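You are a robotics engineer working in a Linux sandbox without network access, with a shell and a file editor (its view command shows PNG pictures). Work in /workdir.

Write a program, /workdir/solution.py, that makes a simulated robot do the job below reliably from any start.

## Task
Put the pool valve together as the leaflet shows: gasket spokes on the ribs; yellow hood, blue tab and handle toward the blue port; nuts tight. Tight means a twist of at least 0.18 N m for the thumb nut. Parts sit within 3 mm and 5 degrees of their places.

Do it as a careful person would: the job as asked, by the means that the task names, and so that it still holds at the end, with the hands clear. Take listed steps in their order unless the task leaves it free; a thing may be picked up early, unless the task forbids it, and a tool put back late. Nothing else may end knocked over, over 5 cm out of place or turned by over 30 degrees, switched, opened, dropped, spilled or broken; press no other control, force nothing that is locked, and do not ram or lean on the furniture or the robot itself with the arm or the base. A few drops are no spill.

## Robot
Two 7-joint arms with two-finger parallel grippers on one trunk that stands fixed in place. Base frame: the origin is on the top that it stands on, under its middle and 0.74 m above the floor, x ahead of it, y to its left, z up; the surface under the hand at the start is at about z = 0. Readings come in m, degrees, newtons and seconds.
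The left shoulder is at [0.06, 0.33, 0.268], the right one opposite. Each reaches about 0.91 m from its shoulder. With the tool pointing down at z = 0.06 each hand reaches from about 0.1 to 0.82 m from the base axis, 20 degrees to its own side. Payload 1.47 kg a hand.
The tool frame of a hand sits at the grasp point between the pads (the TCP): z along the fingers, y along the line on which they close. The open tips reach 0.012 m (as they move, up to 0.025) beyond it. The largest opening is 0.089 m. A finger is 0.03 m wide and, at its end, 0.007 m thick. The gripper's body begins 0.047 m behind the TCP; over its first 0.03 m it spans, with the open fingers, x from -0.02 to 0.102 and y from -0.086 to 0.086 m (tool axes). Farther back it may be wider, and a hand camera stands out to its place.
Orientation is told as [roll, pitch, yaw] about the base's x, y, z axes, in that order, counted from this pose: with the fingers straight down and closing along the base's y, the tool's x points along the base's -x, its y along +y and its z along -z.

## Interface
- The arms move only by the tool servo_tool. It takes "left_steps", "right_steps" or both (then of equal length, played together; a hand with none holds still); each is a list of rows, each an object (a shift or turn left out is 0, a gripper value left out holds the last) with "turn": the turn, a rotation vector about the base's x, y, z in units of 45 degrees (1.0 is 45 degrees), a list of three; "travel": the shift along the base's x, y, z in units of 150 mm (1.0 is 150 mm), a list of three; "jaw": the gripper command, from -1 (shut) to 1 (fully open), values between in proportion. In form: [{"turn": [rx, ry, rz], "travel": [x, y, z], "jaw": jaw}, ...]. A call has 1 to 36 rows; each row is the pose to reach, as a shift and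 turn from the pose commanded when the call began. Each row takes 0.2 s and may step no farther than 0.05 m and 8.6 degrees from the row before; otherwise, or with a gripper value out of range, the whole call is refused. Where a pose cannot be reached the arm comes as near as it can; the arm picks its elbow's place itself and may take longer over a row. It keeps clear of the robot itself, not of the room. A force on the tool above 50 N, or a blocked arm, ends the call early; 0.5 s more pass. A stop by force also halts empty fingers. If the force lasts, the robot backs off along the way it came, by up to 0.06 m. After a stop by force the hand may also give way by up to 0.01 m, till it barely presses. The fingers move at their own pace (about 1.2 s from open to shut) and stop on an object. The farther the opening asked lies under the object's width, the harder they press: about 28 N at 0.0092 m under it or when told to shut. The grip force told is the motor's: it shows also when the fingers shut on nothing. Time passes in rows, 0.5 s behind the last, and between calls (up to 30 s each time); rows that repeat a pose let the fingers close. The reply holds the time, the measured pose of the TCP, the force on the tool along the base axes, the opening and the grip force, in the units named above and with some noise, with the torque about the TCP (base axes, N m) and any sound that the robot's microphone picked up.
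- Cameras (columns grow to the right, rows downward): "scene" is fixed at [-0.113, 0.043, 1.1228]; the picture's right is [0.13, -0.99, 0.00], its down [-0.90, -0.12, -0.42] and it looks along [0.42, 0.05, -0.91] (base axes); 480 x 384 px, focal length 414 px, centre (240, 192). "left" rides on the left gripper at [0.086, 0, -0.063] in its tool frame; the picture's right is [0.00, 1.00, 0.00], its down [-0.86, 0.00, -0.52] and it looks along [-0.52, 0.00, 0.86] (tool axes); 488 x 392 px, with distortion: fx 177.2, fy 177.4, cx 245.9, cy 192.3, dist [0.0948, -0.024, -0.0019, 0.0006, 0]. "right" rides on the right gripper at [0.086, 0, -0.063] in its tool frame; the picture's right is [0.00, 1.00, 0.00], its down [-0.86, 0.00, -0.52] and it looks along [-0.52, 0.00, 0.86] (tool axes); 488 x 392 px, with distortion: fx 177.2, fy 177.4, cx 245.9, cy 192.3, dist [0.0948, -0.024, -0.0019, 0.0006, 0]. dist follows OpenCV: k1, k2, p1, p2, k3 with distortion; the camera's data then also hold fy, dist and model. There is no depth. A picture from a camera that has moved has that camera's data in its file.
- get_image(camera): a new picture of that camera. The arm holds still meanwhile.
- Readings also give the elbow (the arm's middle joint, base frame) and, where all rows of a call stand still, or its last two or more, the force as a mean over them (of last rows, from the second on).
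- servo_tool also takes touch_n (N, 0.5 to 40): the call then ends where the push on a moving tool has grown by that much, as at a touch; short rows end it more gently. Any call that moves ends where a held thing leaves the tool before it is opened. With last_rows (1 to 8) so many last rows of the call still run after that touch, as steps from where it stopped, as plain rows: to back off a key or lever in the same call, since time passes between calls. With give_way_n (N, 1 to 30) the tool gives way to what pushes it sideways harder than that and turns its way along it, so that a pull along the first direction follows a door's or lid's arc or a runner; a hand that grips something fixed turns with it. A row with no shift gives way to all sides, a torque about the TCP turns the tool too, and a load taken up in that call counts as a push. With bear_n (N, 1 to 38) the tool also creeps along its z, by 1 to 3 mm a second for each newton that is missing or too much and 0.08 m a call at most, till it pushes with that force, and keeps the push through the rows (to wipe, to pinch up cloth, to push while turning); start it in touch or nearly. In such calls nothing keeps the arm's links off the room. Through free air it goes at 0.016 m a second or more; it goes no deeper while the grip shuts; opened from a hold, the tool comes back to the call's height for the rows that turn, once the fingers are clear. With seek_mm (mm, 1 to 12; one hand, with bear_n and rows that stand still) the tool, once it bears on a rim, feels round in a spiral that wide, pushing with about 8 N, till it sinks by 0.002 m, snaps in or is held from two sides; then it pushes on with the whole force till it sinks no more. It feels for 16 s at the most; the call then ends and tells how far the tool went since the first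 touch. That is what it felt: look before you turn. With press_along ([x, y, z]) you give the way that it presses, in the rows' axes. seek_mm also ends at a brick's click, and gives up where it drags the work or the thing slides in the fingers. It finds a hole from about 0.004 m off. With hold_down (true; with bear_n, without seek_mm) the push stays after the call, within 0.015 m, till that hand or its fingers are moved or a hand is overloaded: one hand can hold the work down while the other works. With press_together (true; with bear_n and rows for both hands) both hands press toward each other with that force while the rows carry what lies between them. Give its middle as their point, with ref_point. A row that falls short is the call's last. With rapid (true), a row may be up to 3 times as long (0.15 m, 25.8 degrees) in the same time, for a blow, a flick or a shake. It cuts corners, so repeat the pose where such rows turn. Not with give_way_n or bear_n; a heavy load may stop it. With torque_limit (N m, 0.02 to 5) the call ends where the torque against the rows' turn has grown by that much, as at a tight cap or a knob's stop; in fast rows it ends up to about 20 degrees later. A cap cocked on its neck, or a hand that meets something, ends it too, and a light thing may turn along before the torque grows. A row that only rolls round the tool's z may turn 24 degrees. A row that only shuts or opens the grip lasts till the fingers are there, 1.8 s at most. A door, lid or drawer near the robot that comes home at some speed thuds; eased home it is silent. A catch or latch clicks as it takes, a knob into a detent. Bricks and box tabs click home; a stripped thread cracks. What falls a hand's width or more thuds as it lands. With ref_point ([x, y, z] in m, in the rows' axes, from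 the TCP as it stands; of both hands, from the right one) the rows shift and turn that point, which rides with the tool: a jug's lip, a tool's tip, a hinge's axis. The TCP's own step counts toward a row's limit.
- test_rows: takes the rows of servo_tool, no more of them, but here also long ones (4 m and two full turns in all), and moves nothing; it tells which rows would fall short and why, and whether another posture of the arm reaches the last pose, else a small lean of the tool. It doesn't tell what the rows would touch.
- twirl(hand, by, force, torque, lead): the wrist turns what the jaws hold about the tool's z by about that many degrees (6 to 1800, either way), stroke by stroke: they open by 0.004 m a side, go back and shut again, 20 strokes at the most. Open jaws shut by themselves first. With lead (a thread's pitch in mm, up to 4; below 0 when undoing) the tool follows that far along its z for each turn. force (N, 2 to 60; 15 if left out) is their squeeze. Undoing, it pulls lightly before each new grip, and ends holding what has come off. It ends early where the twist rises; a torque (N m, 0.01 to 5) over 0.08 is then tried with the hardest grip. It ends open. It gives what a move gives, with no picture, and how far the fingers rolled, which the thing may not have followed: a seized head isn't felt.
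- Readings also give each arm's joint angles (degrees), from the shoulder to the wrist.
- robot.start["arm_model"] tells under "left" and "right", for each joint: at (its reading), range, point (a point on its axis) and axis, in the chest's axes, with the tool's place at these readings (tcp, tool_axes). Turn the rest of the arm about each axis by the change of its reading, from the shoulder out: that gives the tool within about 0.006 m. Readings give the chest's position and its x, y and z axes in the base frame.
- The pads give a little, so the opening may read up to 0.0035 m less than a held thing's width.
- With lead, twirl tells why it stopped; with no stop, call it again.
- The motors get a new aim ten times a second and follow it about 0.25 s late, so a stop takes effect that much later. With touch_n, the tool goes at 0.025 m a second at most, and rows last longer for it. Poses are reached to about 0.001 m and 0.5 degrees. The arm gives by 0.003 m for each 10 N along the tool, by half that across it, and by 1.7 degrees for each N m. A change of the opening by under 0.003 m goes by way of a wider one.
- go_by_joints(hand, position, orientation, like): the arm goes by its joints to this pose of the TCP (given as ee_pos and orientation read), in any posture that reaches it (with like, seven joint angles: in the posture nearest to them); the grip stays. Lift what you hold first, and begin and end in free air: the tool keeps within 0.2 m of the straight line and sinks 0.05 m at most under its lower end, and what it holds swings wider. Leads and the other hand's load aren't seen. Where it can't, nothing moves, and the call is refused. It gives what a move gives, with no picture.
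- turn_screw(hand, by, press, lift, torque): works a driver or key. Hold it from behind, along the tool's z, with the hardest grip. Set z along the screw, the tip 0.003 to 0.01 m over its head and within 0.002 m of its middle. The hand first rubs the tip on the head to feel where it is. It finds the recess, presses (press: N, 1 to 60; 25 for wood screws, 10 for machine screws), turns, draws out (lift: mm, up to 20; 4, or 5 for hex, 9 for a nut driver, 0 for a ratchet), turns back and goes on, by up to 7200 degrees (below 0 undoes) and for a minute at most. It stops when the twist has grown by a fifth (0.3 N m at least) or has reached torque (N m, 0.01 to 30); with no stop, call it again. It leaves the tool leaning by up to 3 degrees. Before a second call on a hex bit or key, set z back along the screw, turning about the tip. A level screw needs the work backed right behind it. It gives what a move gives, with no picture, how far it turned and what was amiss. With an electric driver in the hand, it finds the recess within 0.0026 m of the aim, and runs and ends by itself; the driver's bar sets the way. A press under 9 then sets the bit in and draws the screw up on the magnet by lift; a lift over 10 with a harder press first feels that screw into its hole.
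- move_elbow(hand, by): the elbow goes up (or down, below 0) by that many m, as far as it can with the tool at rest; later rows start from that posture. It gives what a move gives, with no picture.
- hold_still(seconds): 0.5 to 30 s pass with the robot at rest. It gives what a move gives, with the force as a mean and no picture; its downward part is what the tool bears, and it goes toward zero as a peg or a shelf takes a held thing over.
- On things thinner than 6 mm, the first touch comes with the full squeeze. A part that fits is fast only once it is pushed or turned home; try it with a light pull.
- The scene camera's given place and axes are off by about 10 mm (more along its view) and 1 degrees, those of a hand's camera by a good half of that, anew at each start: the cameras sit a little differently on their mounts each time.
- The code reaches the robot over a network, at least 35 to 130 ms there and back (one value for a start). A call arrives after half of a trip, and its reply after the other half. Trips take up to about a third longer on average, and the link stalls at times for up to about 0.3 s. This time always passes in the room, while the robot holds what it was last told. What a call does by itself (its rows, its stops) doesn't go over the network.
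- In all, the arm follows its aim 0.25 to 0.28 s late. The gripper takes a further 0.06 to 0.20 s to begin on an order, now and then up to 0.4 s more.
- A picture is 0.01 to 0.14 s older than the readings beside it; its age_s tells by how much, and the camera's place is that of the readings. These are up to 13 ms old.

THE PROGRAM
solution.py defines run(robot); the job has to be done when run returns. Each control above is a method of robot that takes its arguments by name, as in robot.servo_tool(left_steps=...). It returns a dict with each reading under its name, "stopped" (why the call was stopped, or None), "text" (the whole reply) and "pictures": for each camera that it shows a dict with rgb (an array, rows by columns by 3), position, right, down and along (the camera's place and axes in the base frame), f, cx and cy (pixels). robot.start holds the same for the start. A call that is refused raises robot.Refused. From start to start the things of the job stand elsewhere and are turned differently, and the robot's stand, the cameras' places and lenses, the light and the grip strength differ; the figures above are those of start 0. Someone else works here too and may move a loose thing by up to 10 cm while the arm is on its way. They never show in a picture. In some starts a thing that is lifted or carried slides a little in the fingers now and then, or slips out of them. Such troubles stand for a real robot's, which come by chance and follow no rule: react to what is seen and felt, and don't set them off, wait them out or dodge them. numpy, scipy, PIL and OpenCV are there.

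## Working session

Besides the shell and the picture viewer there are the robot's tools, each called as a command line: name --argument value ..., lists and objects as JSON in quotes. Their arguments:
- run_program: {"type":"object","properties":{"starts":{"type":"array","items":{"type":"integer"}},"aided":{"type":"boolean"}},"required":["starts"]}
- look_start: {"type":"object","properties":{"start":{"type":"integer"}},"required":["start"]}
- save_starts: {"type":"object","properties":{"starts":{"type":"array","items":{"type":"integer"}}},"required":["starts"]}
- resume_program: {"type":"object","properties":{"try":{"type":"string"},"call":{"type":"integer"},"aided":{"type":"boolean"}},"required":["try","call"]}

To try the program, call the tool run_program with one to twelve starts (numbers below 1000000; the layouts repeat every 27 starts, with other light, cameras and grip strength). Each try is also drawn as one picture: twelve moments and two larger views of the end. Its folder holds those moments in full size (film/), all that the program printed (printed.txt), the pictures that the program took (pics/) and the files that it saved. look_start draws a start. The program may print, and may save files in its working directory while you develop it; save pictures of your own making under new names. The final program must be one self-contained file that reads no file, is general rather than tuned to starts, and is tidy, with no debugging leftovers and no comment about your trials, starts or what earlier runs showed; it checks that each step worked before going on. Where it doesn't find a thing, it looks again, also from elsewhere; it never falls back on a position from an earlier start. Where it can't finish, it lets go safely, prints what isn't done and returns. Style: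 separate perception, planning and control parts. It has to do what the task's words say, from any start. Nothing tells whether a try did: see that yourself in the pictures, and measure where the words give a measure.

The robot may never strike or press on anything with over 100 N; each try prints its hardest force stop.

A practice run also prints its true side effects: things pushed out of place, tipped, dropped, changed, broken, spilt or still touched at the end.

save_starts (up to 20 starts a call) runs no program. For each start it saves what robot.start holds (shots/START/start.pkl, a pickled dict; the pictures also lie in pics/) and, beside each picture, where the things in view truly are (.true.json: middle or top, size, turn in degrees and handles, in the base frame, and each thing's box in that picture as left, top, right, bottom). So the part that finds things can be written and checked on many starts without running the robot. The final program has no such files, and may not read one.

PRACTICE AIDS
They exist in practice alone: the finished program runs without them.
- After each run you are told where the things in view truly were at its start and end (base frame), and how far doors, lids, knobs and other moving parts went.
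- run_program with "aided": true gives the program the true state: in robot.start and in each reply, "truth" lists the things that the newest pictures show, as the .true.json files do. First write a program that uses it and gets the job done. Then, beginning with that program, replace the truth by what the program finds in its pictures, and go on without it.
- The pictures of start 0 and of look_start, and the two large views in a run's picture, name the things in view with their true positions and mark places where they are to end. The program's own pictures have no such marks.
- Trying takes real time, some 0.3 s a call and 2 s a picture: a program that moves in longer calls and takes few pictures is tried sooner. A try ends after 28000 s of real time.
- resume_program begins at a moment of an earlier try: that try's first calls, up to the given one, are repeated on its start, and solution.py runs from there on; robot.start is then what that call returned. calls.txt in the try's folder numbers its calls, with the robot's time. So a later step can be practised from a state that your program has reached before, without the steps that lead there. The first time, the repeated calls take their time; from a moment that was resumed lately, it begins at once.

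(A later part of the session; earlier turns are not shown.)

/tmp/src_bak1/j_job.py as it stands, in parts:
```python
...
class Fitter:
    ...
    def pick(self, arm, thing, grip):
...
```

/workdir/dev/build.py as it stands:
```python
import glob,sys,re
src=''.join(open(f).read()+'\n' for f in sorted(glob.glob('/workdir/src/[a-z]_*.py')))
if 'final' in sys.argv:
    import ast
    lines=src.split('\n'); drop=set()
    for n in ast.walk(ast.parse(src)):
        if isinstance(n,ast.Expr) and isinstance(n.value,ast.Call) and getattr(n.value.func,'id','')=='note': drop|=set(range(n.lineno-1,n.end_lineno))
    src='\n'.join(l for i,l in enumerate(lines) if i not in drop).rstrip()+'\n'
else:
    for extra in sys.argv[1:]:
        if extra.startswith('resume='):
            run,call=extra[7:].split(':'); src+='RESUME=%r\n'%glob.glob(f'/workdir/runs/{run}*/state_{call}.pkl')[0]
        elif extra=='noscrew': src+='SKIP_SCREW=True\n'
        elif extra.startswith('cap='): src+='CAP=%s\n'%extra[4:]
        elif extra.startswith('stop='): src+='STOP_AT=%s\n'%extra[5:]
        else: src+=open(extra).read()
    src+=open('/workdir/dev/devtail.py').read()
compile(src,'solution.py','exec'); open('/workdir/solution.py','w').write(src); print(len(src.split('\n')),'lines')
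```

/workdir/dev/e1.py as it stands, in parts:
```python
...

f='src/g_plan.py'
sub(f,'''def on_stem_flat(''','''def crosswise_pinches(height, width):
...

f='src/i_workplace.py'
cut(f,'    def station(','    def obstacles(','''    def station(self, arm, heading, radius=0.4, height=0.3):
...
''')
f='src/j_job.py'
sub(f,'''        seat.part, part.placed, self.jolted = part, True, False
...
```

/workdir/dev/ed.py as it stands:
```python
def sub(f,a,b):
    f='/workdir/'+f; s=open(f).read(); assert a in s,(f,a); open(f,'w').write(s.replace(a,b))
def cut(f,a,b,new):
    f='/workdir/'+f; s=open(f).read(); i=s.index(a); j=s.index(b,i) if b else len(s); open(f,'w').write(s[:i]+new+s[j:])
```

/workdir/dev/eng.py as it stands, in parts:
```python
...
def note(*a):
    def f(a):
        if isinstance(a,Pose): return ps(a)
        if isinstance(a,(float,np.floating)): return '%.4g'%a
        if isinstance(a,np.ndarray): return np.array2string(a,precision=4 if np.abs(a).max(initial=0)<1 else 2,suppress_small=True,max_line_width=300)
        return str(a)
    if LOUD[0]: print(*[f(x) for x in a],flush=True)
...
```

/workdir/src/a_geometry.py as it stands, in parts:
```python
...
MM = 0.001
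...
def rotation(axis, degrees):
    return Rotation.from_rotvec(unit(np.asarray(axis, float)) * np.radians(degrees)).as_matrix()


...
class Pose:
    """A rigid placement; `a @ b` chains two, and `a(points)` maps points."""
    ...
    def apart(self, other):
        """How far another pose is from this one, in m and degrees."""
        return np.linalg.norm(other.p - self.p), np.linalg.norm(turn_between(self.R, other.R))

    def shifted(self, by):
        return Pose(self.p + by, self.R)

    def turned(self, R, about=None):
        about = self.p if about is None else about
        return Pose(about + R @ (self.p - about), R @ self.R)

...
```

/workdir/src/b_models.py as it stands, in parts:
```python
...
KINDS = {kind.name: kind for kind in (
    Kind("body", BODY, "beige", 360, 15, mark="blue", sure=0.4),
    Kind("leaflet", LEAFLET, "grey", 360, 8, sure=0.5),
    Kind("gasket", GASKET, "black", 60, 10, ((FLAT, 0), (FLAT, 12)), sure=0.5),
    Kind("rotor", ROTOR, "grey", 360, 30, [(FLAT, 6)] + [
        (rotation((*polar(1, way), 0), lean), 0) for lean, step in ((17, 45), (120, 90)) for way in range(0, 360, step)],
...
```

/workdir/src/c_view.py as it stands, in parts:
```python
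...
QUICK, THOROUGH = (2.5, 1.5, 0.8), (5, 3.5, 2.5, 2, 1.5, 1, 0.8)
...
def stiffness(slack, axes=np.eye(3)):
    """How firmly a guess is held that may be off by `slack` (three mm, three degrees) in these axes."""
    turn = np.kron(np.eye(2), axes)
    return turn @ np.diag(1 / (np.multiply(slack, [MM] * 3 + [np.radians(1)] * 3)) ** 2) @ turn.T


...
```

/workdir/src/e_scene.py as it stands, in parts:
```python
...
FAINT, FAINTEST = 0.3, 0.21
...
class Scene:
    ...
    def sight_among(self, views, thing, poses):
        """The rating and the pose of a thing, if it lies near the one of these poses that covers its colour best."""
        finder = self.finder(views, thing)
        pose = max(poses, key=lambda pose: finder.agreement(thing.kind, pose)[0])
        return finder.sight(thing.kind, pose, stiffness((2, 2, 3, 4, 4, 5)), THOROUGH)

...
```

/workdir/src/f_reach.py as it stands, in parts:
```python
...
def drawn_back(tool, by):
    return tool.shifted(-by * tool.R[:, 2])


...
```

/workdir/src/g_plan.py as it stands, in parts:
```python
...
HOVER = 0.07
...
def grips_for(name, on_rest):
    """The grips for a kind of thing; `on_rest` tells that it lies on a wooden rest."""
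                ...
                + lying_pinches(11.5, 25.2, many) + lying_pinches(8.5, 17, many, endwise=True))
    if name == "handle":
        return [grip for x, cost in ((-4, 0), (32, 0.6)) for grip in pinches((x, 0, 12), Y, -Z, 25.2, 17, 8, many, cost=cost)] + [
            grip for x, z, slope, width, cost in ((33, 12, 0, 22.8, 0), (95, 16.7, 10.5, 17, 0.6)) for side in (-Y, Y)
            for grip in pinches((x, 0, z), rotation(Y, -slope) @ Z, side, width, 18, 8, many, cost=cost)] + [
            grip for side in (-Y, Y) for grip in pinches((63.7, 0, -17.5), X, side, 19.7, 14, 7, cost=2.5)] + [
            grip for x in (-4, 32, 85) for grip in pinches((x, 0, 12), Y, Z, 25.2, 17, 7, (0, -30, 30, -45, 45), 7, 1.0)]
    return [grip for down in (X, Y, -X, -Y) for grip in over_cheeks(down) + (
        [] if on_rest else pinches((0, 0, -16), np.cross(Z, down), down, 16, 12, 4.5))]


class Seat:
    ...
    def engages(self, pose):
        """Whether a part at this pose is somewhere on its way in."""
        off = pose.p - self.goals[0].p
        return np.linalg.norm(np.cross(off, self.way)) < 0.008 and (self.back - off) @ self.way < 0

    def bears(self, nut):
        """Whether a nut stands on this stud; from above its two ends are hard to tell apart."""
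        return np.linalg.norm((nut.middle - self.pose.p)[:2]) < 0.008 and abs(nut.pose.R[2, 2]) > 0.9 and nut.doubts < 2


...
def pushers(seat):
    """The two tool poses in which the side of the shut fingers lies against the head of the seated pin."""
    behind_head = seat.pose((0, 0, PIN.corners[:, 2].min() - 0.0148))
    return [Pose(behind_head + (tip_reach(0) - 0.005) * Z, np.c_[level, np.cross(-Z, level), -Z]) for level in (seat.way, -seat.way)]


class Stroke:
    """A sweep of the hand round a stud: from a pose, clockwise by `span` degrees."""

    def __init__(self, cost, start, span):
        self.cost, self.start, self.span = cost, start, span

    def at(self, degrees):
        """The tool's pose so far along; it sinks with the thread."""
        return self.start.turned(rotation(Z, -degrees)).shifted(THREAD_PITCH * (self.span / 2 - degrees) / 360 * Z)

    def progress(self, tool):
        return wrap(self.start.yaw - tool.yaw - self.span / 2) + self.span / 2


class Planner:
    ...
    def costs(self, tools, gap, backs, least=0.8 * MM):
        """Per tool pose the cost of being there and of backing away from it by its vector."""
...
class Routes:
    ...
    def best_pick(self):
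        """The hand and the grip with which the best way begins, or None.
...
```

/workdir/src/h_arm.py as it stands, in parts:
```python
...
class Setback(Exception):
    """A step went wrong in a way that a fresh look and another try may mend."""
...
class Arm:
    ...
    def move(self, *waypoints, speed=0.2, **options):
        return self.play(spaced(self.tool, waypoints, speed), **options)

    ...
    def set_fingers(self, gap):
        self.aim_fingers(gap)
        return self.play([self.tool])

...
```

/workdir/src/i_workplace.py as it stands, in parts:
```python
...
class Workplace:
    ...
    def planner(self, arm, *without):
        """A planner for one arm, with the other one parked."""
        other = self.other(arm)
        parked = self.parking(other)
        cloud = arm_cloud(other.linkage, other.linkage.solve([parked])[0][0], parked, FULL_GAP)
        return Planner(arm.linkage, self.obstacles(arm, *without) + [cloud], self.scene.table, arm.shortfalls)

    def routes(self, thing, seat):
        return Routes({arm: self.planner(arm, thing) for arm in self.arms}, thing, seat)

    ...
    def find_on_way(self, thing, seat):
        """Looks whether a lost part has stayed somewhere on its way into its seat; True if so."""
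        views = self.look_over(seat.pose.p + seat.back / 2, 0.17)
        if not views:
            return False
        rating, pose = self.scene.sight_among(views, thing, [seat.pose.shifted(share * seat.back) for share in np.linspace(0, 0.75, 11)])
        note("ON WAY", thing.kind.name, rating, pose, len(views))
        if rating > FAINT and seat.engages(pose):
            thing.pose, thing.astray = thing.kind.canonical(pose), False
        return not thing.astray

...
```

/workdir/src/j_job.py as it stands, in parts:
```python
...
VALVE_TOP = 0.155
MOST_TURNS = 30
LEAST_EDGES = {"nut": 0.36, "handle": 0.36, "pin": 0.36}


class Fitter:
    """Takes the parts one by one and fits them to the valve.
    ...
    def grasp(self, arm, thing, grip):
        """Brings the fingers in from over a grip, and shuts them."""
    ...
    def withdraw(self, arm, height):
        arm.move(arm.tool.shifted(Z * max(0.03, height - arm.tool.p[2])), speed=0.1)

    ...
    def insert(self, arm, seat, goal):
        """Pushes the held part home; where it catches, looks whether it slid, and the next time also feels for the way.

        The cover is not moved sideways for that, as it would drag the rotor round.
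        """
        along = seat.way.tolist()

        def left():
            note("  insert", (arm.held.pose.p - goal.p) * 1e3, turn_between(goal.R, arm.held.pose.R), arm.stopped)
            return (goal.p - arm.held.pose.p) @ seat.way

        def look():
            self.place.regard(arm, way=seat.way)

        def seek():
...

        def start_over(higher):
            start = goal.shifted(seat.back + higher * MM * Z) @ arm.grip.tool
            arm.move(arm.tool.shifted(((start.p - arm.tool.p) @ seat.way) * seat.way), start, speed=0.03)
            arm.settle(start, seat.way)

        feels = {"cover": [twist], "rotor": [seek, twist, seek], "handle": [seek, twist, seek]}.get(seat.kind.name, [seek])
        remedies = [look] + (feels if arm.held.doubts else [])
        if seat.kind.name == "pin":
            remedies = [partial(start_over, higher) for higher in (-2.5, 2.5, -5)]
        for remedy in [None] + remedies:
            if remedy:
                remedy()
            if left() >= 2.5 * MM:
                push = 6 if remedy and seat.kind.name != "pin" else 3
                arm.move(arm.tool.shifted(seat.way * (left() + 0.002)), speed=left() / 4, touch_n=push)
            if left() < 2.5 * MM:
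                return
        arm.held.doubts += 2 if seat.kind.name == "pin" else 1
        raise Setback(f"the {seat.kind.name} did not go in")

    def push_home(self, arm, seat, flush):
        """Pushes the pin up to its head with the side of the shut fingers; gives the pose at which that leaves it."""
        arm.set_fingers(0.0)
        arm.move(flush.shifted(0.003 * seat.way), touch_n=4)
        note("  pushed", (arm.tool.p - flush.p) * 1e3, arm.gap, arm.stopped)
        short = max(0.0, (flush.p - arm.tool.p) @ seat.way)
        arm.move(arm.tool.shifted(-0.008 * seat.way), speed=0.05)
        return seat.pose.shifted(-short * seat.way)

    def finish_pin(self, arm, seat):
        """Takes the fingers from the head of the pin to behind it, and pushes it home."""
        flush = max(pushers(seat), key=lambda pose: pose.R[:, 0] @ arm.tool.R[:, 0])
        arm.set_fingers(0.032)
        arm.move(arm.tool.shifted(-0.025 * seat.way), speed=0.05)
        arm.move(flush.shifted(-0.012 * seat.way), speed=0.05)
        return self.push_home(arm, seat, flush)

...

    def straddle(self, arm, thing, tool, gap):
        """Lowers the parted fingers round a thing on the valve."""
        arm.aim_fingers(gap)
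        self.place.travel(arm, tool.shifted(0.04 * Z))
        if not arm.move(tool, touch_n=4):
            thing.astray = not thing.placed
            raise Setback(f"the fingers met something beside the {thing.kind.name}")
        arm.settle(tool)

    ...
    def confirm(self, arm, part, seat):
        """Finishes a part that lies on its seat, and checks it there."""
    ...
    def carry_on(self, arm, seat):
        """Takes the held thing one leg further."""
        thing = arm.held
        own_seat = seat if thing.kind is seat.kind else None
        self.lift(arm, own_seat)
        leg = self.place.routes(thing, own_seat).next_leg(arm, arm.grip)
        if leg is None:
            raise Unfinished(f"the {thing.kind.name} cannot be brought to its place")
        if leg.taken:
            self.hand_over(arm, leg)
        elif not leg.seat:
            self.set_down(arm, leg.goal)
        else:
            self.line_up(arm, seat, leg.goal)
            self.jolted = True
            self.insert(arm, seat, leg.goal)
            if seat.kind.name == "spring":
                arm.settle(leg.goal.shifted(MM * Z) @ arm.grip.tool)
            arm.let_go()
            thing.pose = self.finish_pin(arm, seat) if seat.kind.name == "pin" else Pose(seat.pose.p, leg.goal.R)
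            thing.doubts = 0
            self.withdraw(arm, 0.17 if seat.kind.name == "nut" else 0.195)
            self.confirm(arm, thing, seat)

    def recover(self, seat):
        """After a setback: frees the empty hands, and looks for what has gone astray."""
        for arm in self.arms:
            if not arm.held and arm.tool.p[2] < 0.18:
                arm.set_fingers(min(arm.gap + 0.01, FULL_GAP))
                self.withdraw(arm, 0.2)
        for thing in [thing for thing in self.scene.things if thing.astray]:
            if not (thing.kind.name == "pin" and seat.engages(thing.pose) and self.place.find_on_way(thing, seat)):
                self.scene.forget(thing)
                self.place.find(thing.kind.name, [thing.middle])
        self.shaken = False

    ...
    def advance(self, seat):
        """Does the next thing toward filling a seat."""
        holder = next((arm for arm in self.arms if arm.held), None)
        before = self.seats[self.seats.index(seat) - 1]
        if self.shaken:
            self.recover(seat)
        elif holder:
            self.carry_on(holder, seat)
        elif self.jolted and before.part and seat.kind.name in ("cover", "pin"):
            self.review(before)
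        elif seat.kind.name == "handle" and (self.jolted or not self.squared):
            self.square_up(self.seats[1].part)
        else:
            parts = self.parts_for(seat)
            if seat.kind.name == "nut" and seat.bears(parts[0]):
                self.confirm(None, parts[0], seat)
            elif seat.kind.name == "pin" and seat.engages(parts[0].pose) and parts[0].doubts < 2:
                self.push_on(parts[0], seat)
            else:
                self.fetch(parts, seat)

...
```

View /workdir/runs/041_start204/film.png

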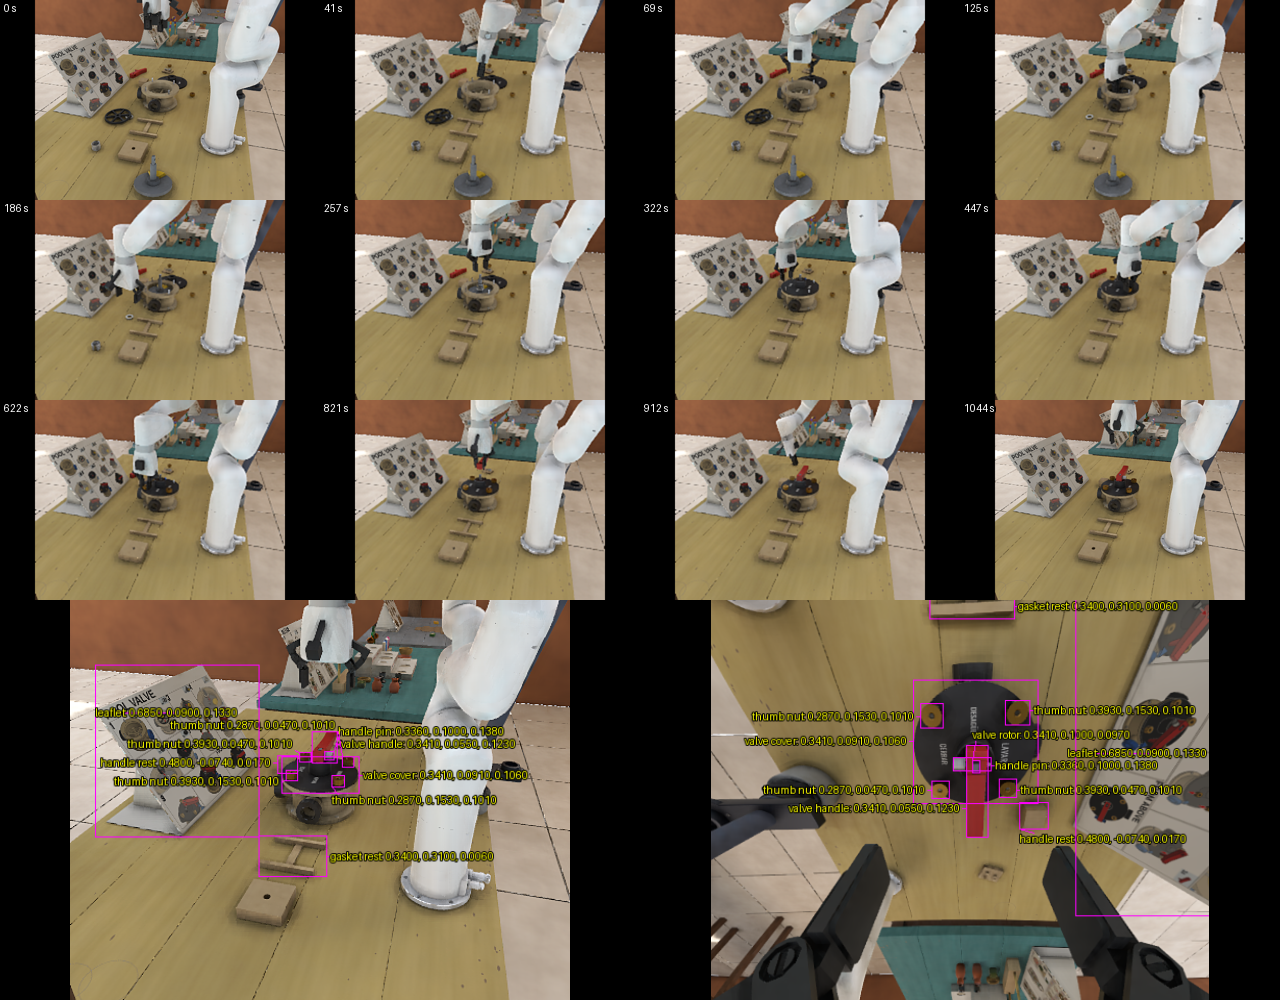

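```bash
cd /workdir && cat > /tmp/e.py <<'EOF'
import sys; sys.path.append('/workdir/dev')
from ed import *
sub('src/e_scene.py','stiffness((2, 2, 3, 4, 4, 5)), THOROUGH)','stiffness((1, 1, 4, 3, 3, 3), pose.R), THOROUGH)')
sub('src/i_workplace.py','''[seat.pose.shifted(share * seat.back) for share in np.linspace(0, 0.75, 11)])''','''seat.part_way())''')
sub('src/i_workplace.py','''if rating > FAINT and seat.engages(pose):''','''if rating > FAINTEST and seat.engages(pose):''')
sub('src/g_plan.py','''    def bears(self, nut):''','''    def part_way(self):
        """Poses of a part that was left somewhere on a level way in, where its outer end sags."""
        return [self.pose.shifted(share * self.back).turned(rotation(np.cross(self.way, Z), sag), self.pose.p)
                for share in np.linspace(0, 0.7, 10) for sag in (4, 12)]

    def bears(self, nut):''')
sub('src/g_plan.py','np.cross(Z, down), down, 16, 12, 4.5))]','np.cross(Z, down), down, 16, 12, 6))]')
sub('src/j_job.py','''MOST_TURNS = 30
''','''MOST_TURNS = 30
PIN_LODGED = 0.021
PIN_OFFSETS = ((0, 2.5), (0, -2.5), (2.5, 1), (-2.5, 1), (0, 5))
''')
sub('src/j_job.py','''        The cover is not moved sideways for that, as it would drag the rotor round.
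        """
        along = seat.way.tolist()
''','''        The cover is not moved sideways for that, as it would drag the rotor round. The pin is tried
        at places round its hole instead, and only has to get far enough in to stay there.
        """
        along, enough = seat.way.tolist(), PIN_LODGED if seat.kind.name == "pin" else 2.5 * MM
''')
sub('src/j_job.py','''        def start_over(higher):
            start = goal.shifted(seat.back + higher * MM * Z) @ arm.grip.tool
''','''        def start_over(aside, higher):
            start = goal.shifted(seat.back + (aside * np.cross(seat.way, Z) + higher * Z) * MM) @ arm.grip.tool
''')
sub('src/j_job.py','[partial(start_over, higher) for higher in (-2.5, 2.5, -5)]','[partial(start_over, *offset) for offset in PIN_OFFSETS]')
sub('src/j_job.py','''            if left() < 2.5 * MM:
                return
''','''            if left() < enough:
                return
''')
cut('src/j_job.py','''    def push_home(self, arm, seat, flush):''','''    def straddle(''','''    def push_home(self, arm, pin, seat, flush):
        """Pushes the pin up to its head with the side of the shut fingers, harder after each failure."""
        arm.set_fingers(0.0)
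        arm.move(flush.shifted(0.003 * seat.way), touch_n=4 + 3 * pin.doubts)
        note("  pushed", (arm.tool.p - flush.p) * 1e3, arm.gap, arm.stopped)
        pin.pose = seat.pose.shifted(min(0.0, (arm.tool.p - flush.p) @ seat.way) * seat.way)
        arm.move(arm.tool.shifted(-0.008 * seat.way), speed=0.05)

    def get_behind(self, arm, pin, seat):
        """Takes the parted fingers from beside the pin's head to behind it; gives the pose to push to."""
        flush = max(pushers(seat), key=lambda pose: pose.R[:, 0] @ arm.tool.R[:, 0])
        arm.set_fingers(0.032)
        arm.move(arm.tool.shifted(-0.025 * seat.way), speed=0.05)
        arm.move(flush.shifted(run_up(pin, seat)), speed=0.05)
        return flush

    def push_on(self, pin, seat):
        """Pushes home a pin that has stayed part way in."""
        pin.doubts += 1
        back, poses = run_up(pin, seat), pushers(seat)
        cost, arm, flush = min(((cost + np.linalg.norm(pin.middle - arm.tool.p), arm, flush) for arm in self.arms
                                for cost, flush in zip(self.place.planner(arm, pin).costs(poses, 0.0, back), poses)), key=by_score)
        if np.isfinite(cost):
            self.straddle(arm, pin, flush.shifted(back), 0.0)
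            self.push_home(arm, pin, seat, flush)
            self.withdraw(arm, 0.195)
            self.confirm(arm, pin, seat)

''')
sub('src/j_job.py','''            thing.pose = self.finish_pin(arm, seat) if seat.kind.name == "pin" else Pose(seat.pose.p, leg.goal.R)
            thing.doubts = 0
''','''            thing.doubts = 0
            if seat.kind.name == "pin":
                self.push_home(arm, thing, seat, self.get_behind(arm, thing, seat))
            else:
                thing.pose = Pose(seat.pose.p, leg.goal.R)
''')
sub('src/g_plan.py','''class Stroke:''','''def run_up(pin, seat):
    """The shift from a pusher to where the fingers are clear of the head of a pin on its way in."""
    return (min(0.0, (pin.pose.p - seat.pose.p) @ seat.way) - 0.012) * seat.way


class Stroke:''')
sub('src/j_job.py','''            if not (thing.kind.name == "pin" and seat.engages(thing.pose) and self.place.find_on_way(thing, seat)):''','''            if not (seat.lodges(thing) and self.place.find_on_way(thing, seat)):''')
sub('src/j_job.py','''            elif seat.kind.name == "pin" and seat.engages(parts[0].pose) and parts[0].doubts < 2:''','''            elif seat.lodges(parts[0]):''')
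sub('src/g_plan.py','''    def part_way(self):''','''    def lodges(self, thing):
        """Whether a thing is the pin on its way into this seat, and a push may still get it home."""
        return thing.kind is self.kind is KINDS["pin"] and self.engages(thing.pose) and thing.doubts < 2

    def part_way(self):''')
EOF
python3 /tmp/e.py && cat > dev/x_pin.py <<'EOF'

# ---- practice: only the steps that the pin needs, then the pin again and again with faults ----
_seats_on = seats_on
def seats_on(body): return [s for s in _seats_on(body) if s.kind.name not in ('washer', 'spring', 'nut')]
_insert = Fitter.insert
def _insert_faulty(F, arm, seat, goal):
    if seat.kind.name != 'pin': return _insert(F, arm, seat, goal)
    if not hasattr(F, '_plan'):
        k = int(abs(F.robot.start['left_ee_pos'][0]) * 1e4) % 3
        F._plan = [('drop', 17 - 3 * k), ('stop', 20 - k), ('aside', (3, -3, 3)[k]), ('drop', 21 + k)]
    if not F._plan: return _insert(F, arm, seat, goal)
    what, much = F._plan.pop(0); note('FAULT', what, much)
    if what == 'aside':
        goal = goal.shifted(much * MM * np.cross(seat.way, Z)); arm.move(goal.shifted(seat.back) @ arm.grip.tool, speed=0.03)
        return _insert(F, arm, seat, goal)
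    _insert(F, arm, seat, goal.shifted(0 * Z)) if False else None
    left = (goal.p - arm.held.pose.p) @ seat.way
    if not arm.move(arm.tool.shifted(seat.way * (left - much * MM)), speed=0.01, touch_n=3):
        note('FAULT not reached'); F._plan.insert(0, (what, much)) if not getattr(F, '_again', 0) else None; F._again = 1
        return _insert(F, arm, seat, goal)
    if what == 'drop':
        thing = arm.held; arm.held, thing.astray = None, True
        arm.set_fingers(arm.gap + 0.012)
        raise Setback('let go on purpose')
Fitter.insert = _insert_faulty
_confirm = Fitter.confirm
def _confirm_again(F, arm, part, seat):
    if seat.kind.name == 'pin' and getattr(F, '_pull', False):
        F._pull = False; pick = F.place.routes(part, seat).best_pick(); note('FAULT pulling')
        return F.grasp(pick[0], part, pick[1])
    _confirm(F, arm, part, seat)
    if seat.kind.name == 'pin':
        note('DONE pin')
        if F._plan:
            seat.part, part.placed, part.doubts, seat.turns, F._pull = None, False, 2, 0, True
Fitter.confirm = _confirm_again
EOF
python3 dev/build.py cap=450 dev/x_pin.py && sed -n '/def fetch/,/def lift/p' src/j_job.py
```

```text
2600 lines
    def fetch(self, parts, seat):
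        """Takes up the first of the parts for a seat that a hand can get at, or first what lies on it or hems it in."""
        tops = [(self.scene.riders(part) + [part])[0] for part in parts]
        beside = self.scene.neighbours(tops[0])
        for thing in beside + tops if tops[0].elusive and len(tops[0].misses) > 1 else tops + beside:
            pick = self.place.routes(thing, seat if thing in parts else None).best_pick()
            if pick:
                break
        else:
            tops[-1].astray = True
            raise Setback(f"there is no way to take the {tops[-1].kind.name} as it seems to lie")
        arm, grip = pick
        ready = self.place.close_in(arm, thing, grip)
        if thing in parts and seat.fits(thing.pose):
            self.confirm(arm, thing, seat)
        elif ready:
            self.grasp(arm, thing, grip)

    def lift(self, arm, seat):
```

```bash
cd /workdir && cat > /tmp/e.py <<'EOF'
import sys; sys.path.append('/workdir/dev')
from ed import *
sub('dev/x_pin.py',"    if not hasattr(F, '_plan'):","    F._pull = False\n    if not hasattr(F, '_plan'):")
sub('dev/x_pin.py',"    _insert(F, arm, seat, goal.shifted(0 * Z)) if False else None\n","")
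sub('dev/x_pin.py',"""        F._pull = False; pick = F.place.routes(part, seat).best_pick(); note('FAULT pulling')
        return F.grasp(pick[0], part, pick[1])""","""        F._pull = False; note('FAULT pulling')
        off = lambda g: np.dot(arm.tool.apart(drawn_back(part.pose @ g.tool, HOVER)), (1e3, 1))
        return F.grasp(arm, part, min(grips_for('pin', False), key=off))""")
sub('dev/x_pin.py',"        if F._plan:\n            seat","        F._pulls = getattr(F, '_pulls', 0) + 1\n        if F._plan and F._pulls < 6:\n            seat")
EOF
python3 /tmp/e.py && python3 dev/build.py cap=450 dev/x_pin.py
```

```text
2602 lines
```

run_program --starts '[216,219,222,231]' --aided true

```text
start 216: the program ran to its end; ended at 797 s after 472 calls; force stops 0; side effects: none; picture: runs/042_start216/film.png
truly, at the start (base frame, m): spoked gasket middle [0.263, 0.294, 0.016], turned -37.0 degrees; valve rotor middle [0.213, 0.503, 0.052], turned 79.0 degrees; thrust washer middle [0.22, 0.024, 0.003], turned 65.0 degrees; valve spring middle [0.468, 0.414, 0.012], turned 89.0 degrees; valve cover middle [0.236, -0.152, 0.021], turned 110.0 degrees; valve handle middle [0.47, 0.216, 0.013], turned -53.0 degrees; handle pin middle [0.429, -0.166, 0.018], turned -118.0 degrees; thumb nut middle [0.409, -0.441, 0.009], turned -94.0 degrees; thumb nut middle [0.525, -0.242, 0.009], turned 28.0 degrees; thumb nut middle [0.442, -0.358, 0.009], turned 146.0 degrees; thumb nut middle [0.291, -0.344, 0.009], turned -170.0 degrees; pin holder middle [0.429, -0.166, 0.009], turned -118.0 degrees; handle rest middle [0.48, -0.074, 0.017], turned -90.0 degrees; leaflet middle [0.676, 0.046, 0.133], turned -86.0 degrees; gasket rest middle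 [0.304, 0.317, 0.006], turned -112.0 degrees
truly, at the end (base frame, m): valve rotor middle [0.341, 0.1, 0.097], turned -90.0 degrees; thrust washer middle [0.22, 0.024, 0.003], turned 65.0 degrees; valve spring middle [0.468, 0.414, 0.012], turned 89.0 degrees; valve cover middle [0.341, 0.092, 0.106], turned -90.0 degrees; valve handle middle [0.342, 0.053, 0.123], turned -90.0 degrees; handle pin middle [0.336, 0.099, 0.138], turned 90.0 degrees; thumb nut middle [0.409, -0.441, 0.009], turned -94.0 degrees; thumb nut middle [0.525, -0.242, 0.009], turned 28.0 degrees; thumb nut middle [0.442, -0.358, 0.009], turned 146.0 degrees; thumb nut middle [0.291, -0.344, 0.009], turned -170.0 degrees; handle rest middle [0.48, -0.074, 0.017], turned -90.0 degrees; gasket rest middle [0.303, 0.317, 0.006], turned -112.0 degrees; leaflet middle [0.676, 0.046, 0.133], turned -86.0 degrees; pin holder middle [0.429, -0.166, 0.009], turned -119.0 degrees
Setback: the fingers missed the handle.
Setback: let go on purpose.
Setback: the pin does not sit right.
Setback: the pin does not sit right.
Setback: the pin does not sit right.
Setback: let go on purpose.
The valve is assembled.
END clock 797 real 903

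start 219: the program ran to its end; ended at 868 s after 503 calls; force stops 0; side effects: none; picture: runs/042_start219/film.png
truly, at the start (base frame, m): spoked gasket middle [0.462, 0.06, 0.004], turned -4.0 degrees; valve rotor middle [0.182, 0.127, 0.052], turned -38.0 degrees; thrust washer middle [0.518, 0.259, 0.003], turned 148.0 degrees; valve spring middle [0.218, -0.021, 0.012], turned 17.0 degrees; valve cover middle [0.305, -0.311, 0.021], turned -108.0 degrees; valve handle middle [0.484, -0.197, 0.03], turned -104.0 degrees; handle pin middle [0.543, -0.468, 0.018], turned -70.0 degrees; thumb nut middle [0.375, -0.584, 0.009], turned 127.0 degrees; thumb nut middle [0.356, -0.476, 0.009], turned -144.0 degrees; thumb nut middle [0.554, -0.57, 0.009], turned -164.0 degrees; thumb nut middle [0.601, -0.323, 0.009], turned -106.0 degrees; gasket rest middle [0.34, 0.11, 0.006], turned -90.0 degrees; leaflet middle [0.661, -0.061, 0.133], turned -96.0 degrees; handle rest middle [0.495, -0.152, 0.017], turned -104.0 degrees; rotor rest middle [0.231, 0.229, 0.011], turned -79.0 degrees; pin holder middle [0.543, -0.468, 0.009], turned -70.0 degrees
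truly, at the end (base frame, m): valve rotor middle [0.341, -0.1, 0.097], turned -90.0 degrees; thrust washer middle [0.518, 0.259, 0.003], turned 148.0 degrees; valve spring middle [0.218, -0.021, 0.012], turned 17.0 degrees; valve cover middle [0.341, -0.108, 0.106], turned -90.0 degrees; valve handle middle [0.342, -0.146, 0.123], turned -90.0 degrees; handle pin middle [0.313, -0.1, 0.131], turned -94.0 degrees; thumb nut middle [0.375, -0.584, 0.009], turned 127.0 degrees; thumb nut middle [0.356, -0.476, 0.009], turned -144.0 degrees; thumb nut middle [0.554, -0.57, 0.009], turned -164.0 degrees; thumb nut middle [0.601, -0.323, 0.009], turned -106.0 degrees; handle rest middle [0.495, -0.152, 0.017], turned -104.0 degrees; gasket rest middle [0.34, 0.11, 0.006], turned -90.0 degrees; leaflet middle [0.661, -0.061, 0.133], turned -96.0 degrees; rotor rest middle [0.231, 0.229, 0.011], turned -79.0 degrees
Setback: let go on purpose.
Setback: the pin does not sit right.
Setback: the pin does not sit right.
Setback: the pin is not where it was seen.
Setback: the pin is not where it was seen.
Stopped: the pin is nowhere to be seen. Not fitted: pin.
END clock 868 real 888

start 222: the program ran to its end; ended at 1140 s after 702 calls; force stops 0; side effects: none; picture: runs/042_start222/film.png
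truly, at the start (base frame, m): spoked gasket middle [0.316, 0.308, 0.015], turned 35.0 degrees; valve rotor middle [0.531, 0.458, 0.052], turned -117.0 degrees; thrust washer middle [0.503, 0.318, 0.003], turned -159.0 degrees; valve spring middle [0.284, 0.555, 0.012], turned -94.0 degrees; valve cover middle [0.23, -0.099, 0.021], turned 78.0 degrees; valve handle middle [0.484, 0.099, 0.013], turned 96.0 degrees; handle pin middle [0.42, -0.188, 0.018], turned -109.0 degrees; thumb nut middle [0.517, -0.222, 0.009], turned 18.0 degrees; thumb nut middle [0.327, -0.306, 0.009], turned -105.0 degrees; thumb nut middle [0.26, -0.259, 0.009], turned 128.0 degrees; thumb nut middle [0.227, -0.379, 0.009], turned -140.0 degrees; pin holder middle [0.42, -0.188, 0.009], turned -109.0 degrees; handle rest middle [0.48, -0.074, 0.017], turned -90.0 degrees; leaflet middle [0.667, 0.164, 0.133], turned -82.0 degrees; gasket rest middle [0.289, 0.341, 0.006], turned -86.0 degrees
truly, at the end (base frame, m): thrust washer middle [0.503, 0.318, 0.003], turned -159.0 degrees; valve spring middle [0.284, 0.555, 0.012], turned -94.0 degrees; valve cover middle [0.341, 0.092, 0.106], turned -90.0 degrees; valve handle middle [0.342, 0.055, 0.123], turned -89.0 degrees; handle pin middle [0.296, 0.101, 0.117], turned -73.0 degrees; thumb nut middle [0.517, -0.222, 0.009], turned 18.0 degrees; thumb nut middle [0.327, -0.306, 0.009], turned -105.0 degrees; thumb nut middle [0.26, -0.259, 0.009], turned 128.0 degrees; thumb nut middle [0.227, -0.379, 0.009], turned -140.0 degrees
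Setback: the cover did not go in.
Setback: the pin slipped out of the fingers.
Setback: the fingers missed the pin.
Setback: the pin slipped out of the fingers.
Setback: the fingers missed the pin.
Setback: the fingers missed the pin.
Setback: the fingers missed the pin.
Setback: the fingers missed the pin.
Setback: the pin does not sit right.
Setback: the pin does not sit right.
Setback: the fingers met something beside the pin.
Setback: the pin is not where it was seen.
Stopped: step too long. Not fitted: pin.
END clock 1140 real 1148

start 231: the program ran to its end; ended at 873 s after 532 calls; force stops 0; side effects: none; picture: runs/042_start231/film.png
truly, at the start (base frame, m): spoked gasket middle [0.484, 0.267, 0.008], turned -38.0 degrees; valve rotor middle [0.235, 0.575, 0.052], turned -90.0 degrees; thrust washer middle [0.437, 0.255, 0.003], turned 42.0 degrees; valve spring middle [0.477, 0.471, 0.012], turned 47.0 degrees; valve cover middle [0.335, -0.135, 0.021], turned 90.0 degrees; valve handle middle [0.573, -0.214, 0.013], turned -111.0 degrees; handle pin middle [0.395, -0.297, 0.018], turned -109.0 degrees; thumb nut middle [0.441, -0.01, 0.009], turned 174.0 degrees; thumb nut middle [0.403, -0.389, 0.009], turned -66.0 degrees; thumb nut middle [0.166, -0.329, 0.009], turned -104.0 degrees; thumb nut middle [0.2, -0.012, 0.009], turned 89.0 degrees; pin holder middle [0.395, -0.297, 0.009], turned -109.0 degrees; handle rest middle [0.48, -0.074, 0.017], turned -90.0 degrees; leaflet middle [0.685, 0.09, 0.133], turned -91.0 degrees; gasket rest middle [0.34, 0.31, 0.006], turned -90.0 degrees
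truly, at the end (base frame, m): thrust washer middle [0.437, 0.256, 0.003], turned 42.0 degrees; valve spring middle [0.477, 0.471, 0.012], turned 47.0 degrees; valve cover middle [0.341, 0.092, 0.106], turned -90.0 degrees; valve handle middle [0.341, 0.054, 0.123], turned -90.0 degrees; handle pin middle [0.313, 0.1, 0.13], turned 108.0 degrees; thumb nut middle [0.441, -0.01, 0.009], turned 174.0 degrees; thumb nut middle [0.403, -0.389, 0.009], turned -66.0 degrees; thumb nut middle [0.166, -0.329, 0.009], turned -104.0 degrees; thumb nut middle [0.2, -0.012, 0.009], turned 89.0 degrees; gasket rest middle [0.34, 0.31, 0.006], turned -90.0 degrees; leaflet middle [0.685, 0.09, 0.133], turned -91.0 degrees; rotor rest middle [0.34, 0.46, 0.011], turned -90.0 degrees; handle rest middle [0.48, -0.074, 0.017], turned -90.0 degrees
Setback: let go on purpose.
Setback: the pin does not sit right.
Setback: the pin does not sit right.
Setback: the pin does not sit right.
Setback: the pin does not sit right.
Setback: the pin is not where it was seen.
Setback: the pin does not sit right.
Setback: the pin is not where it was seen.
Stopped: the pin is nowhere to be seen. Not fitted: pin.
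END clock 873 real 928
```

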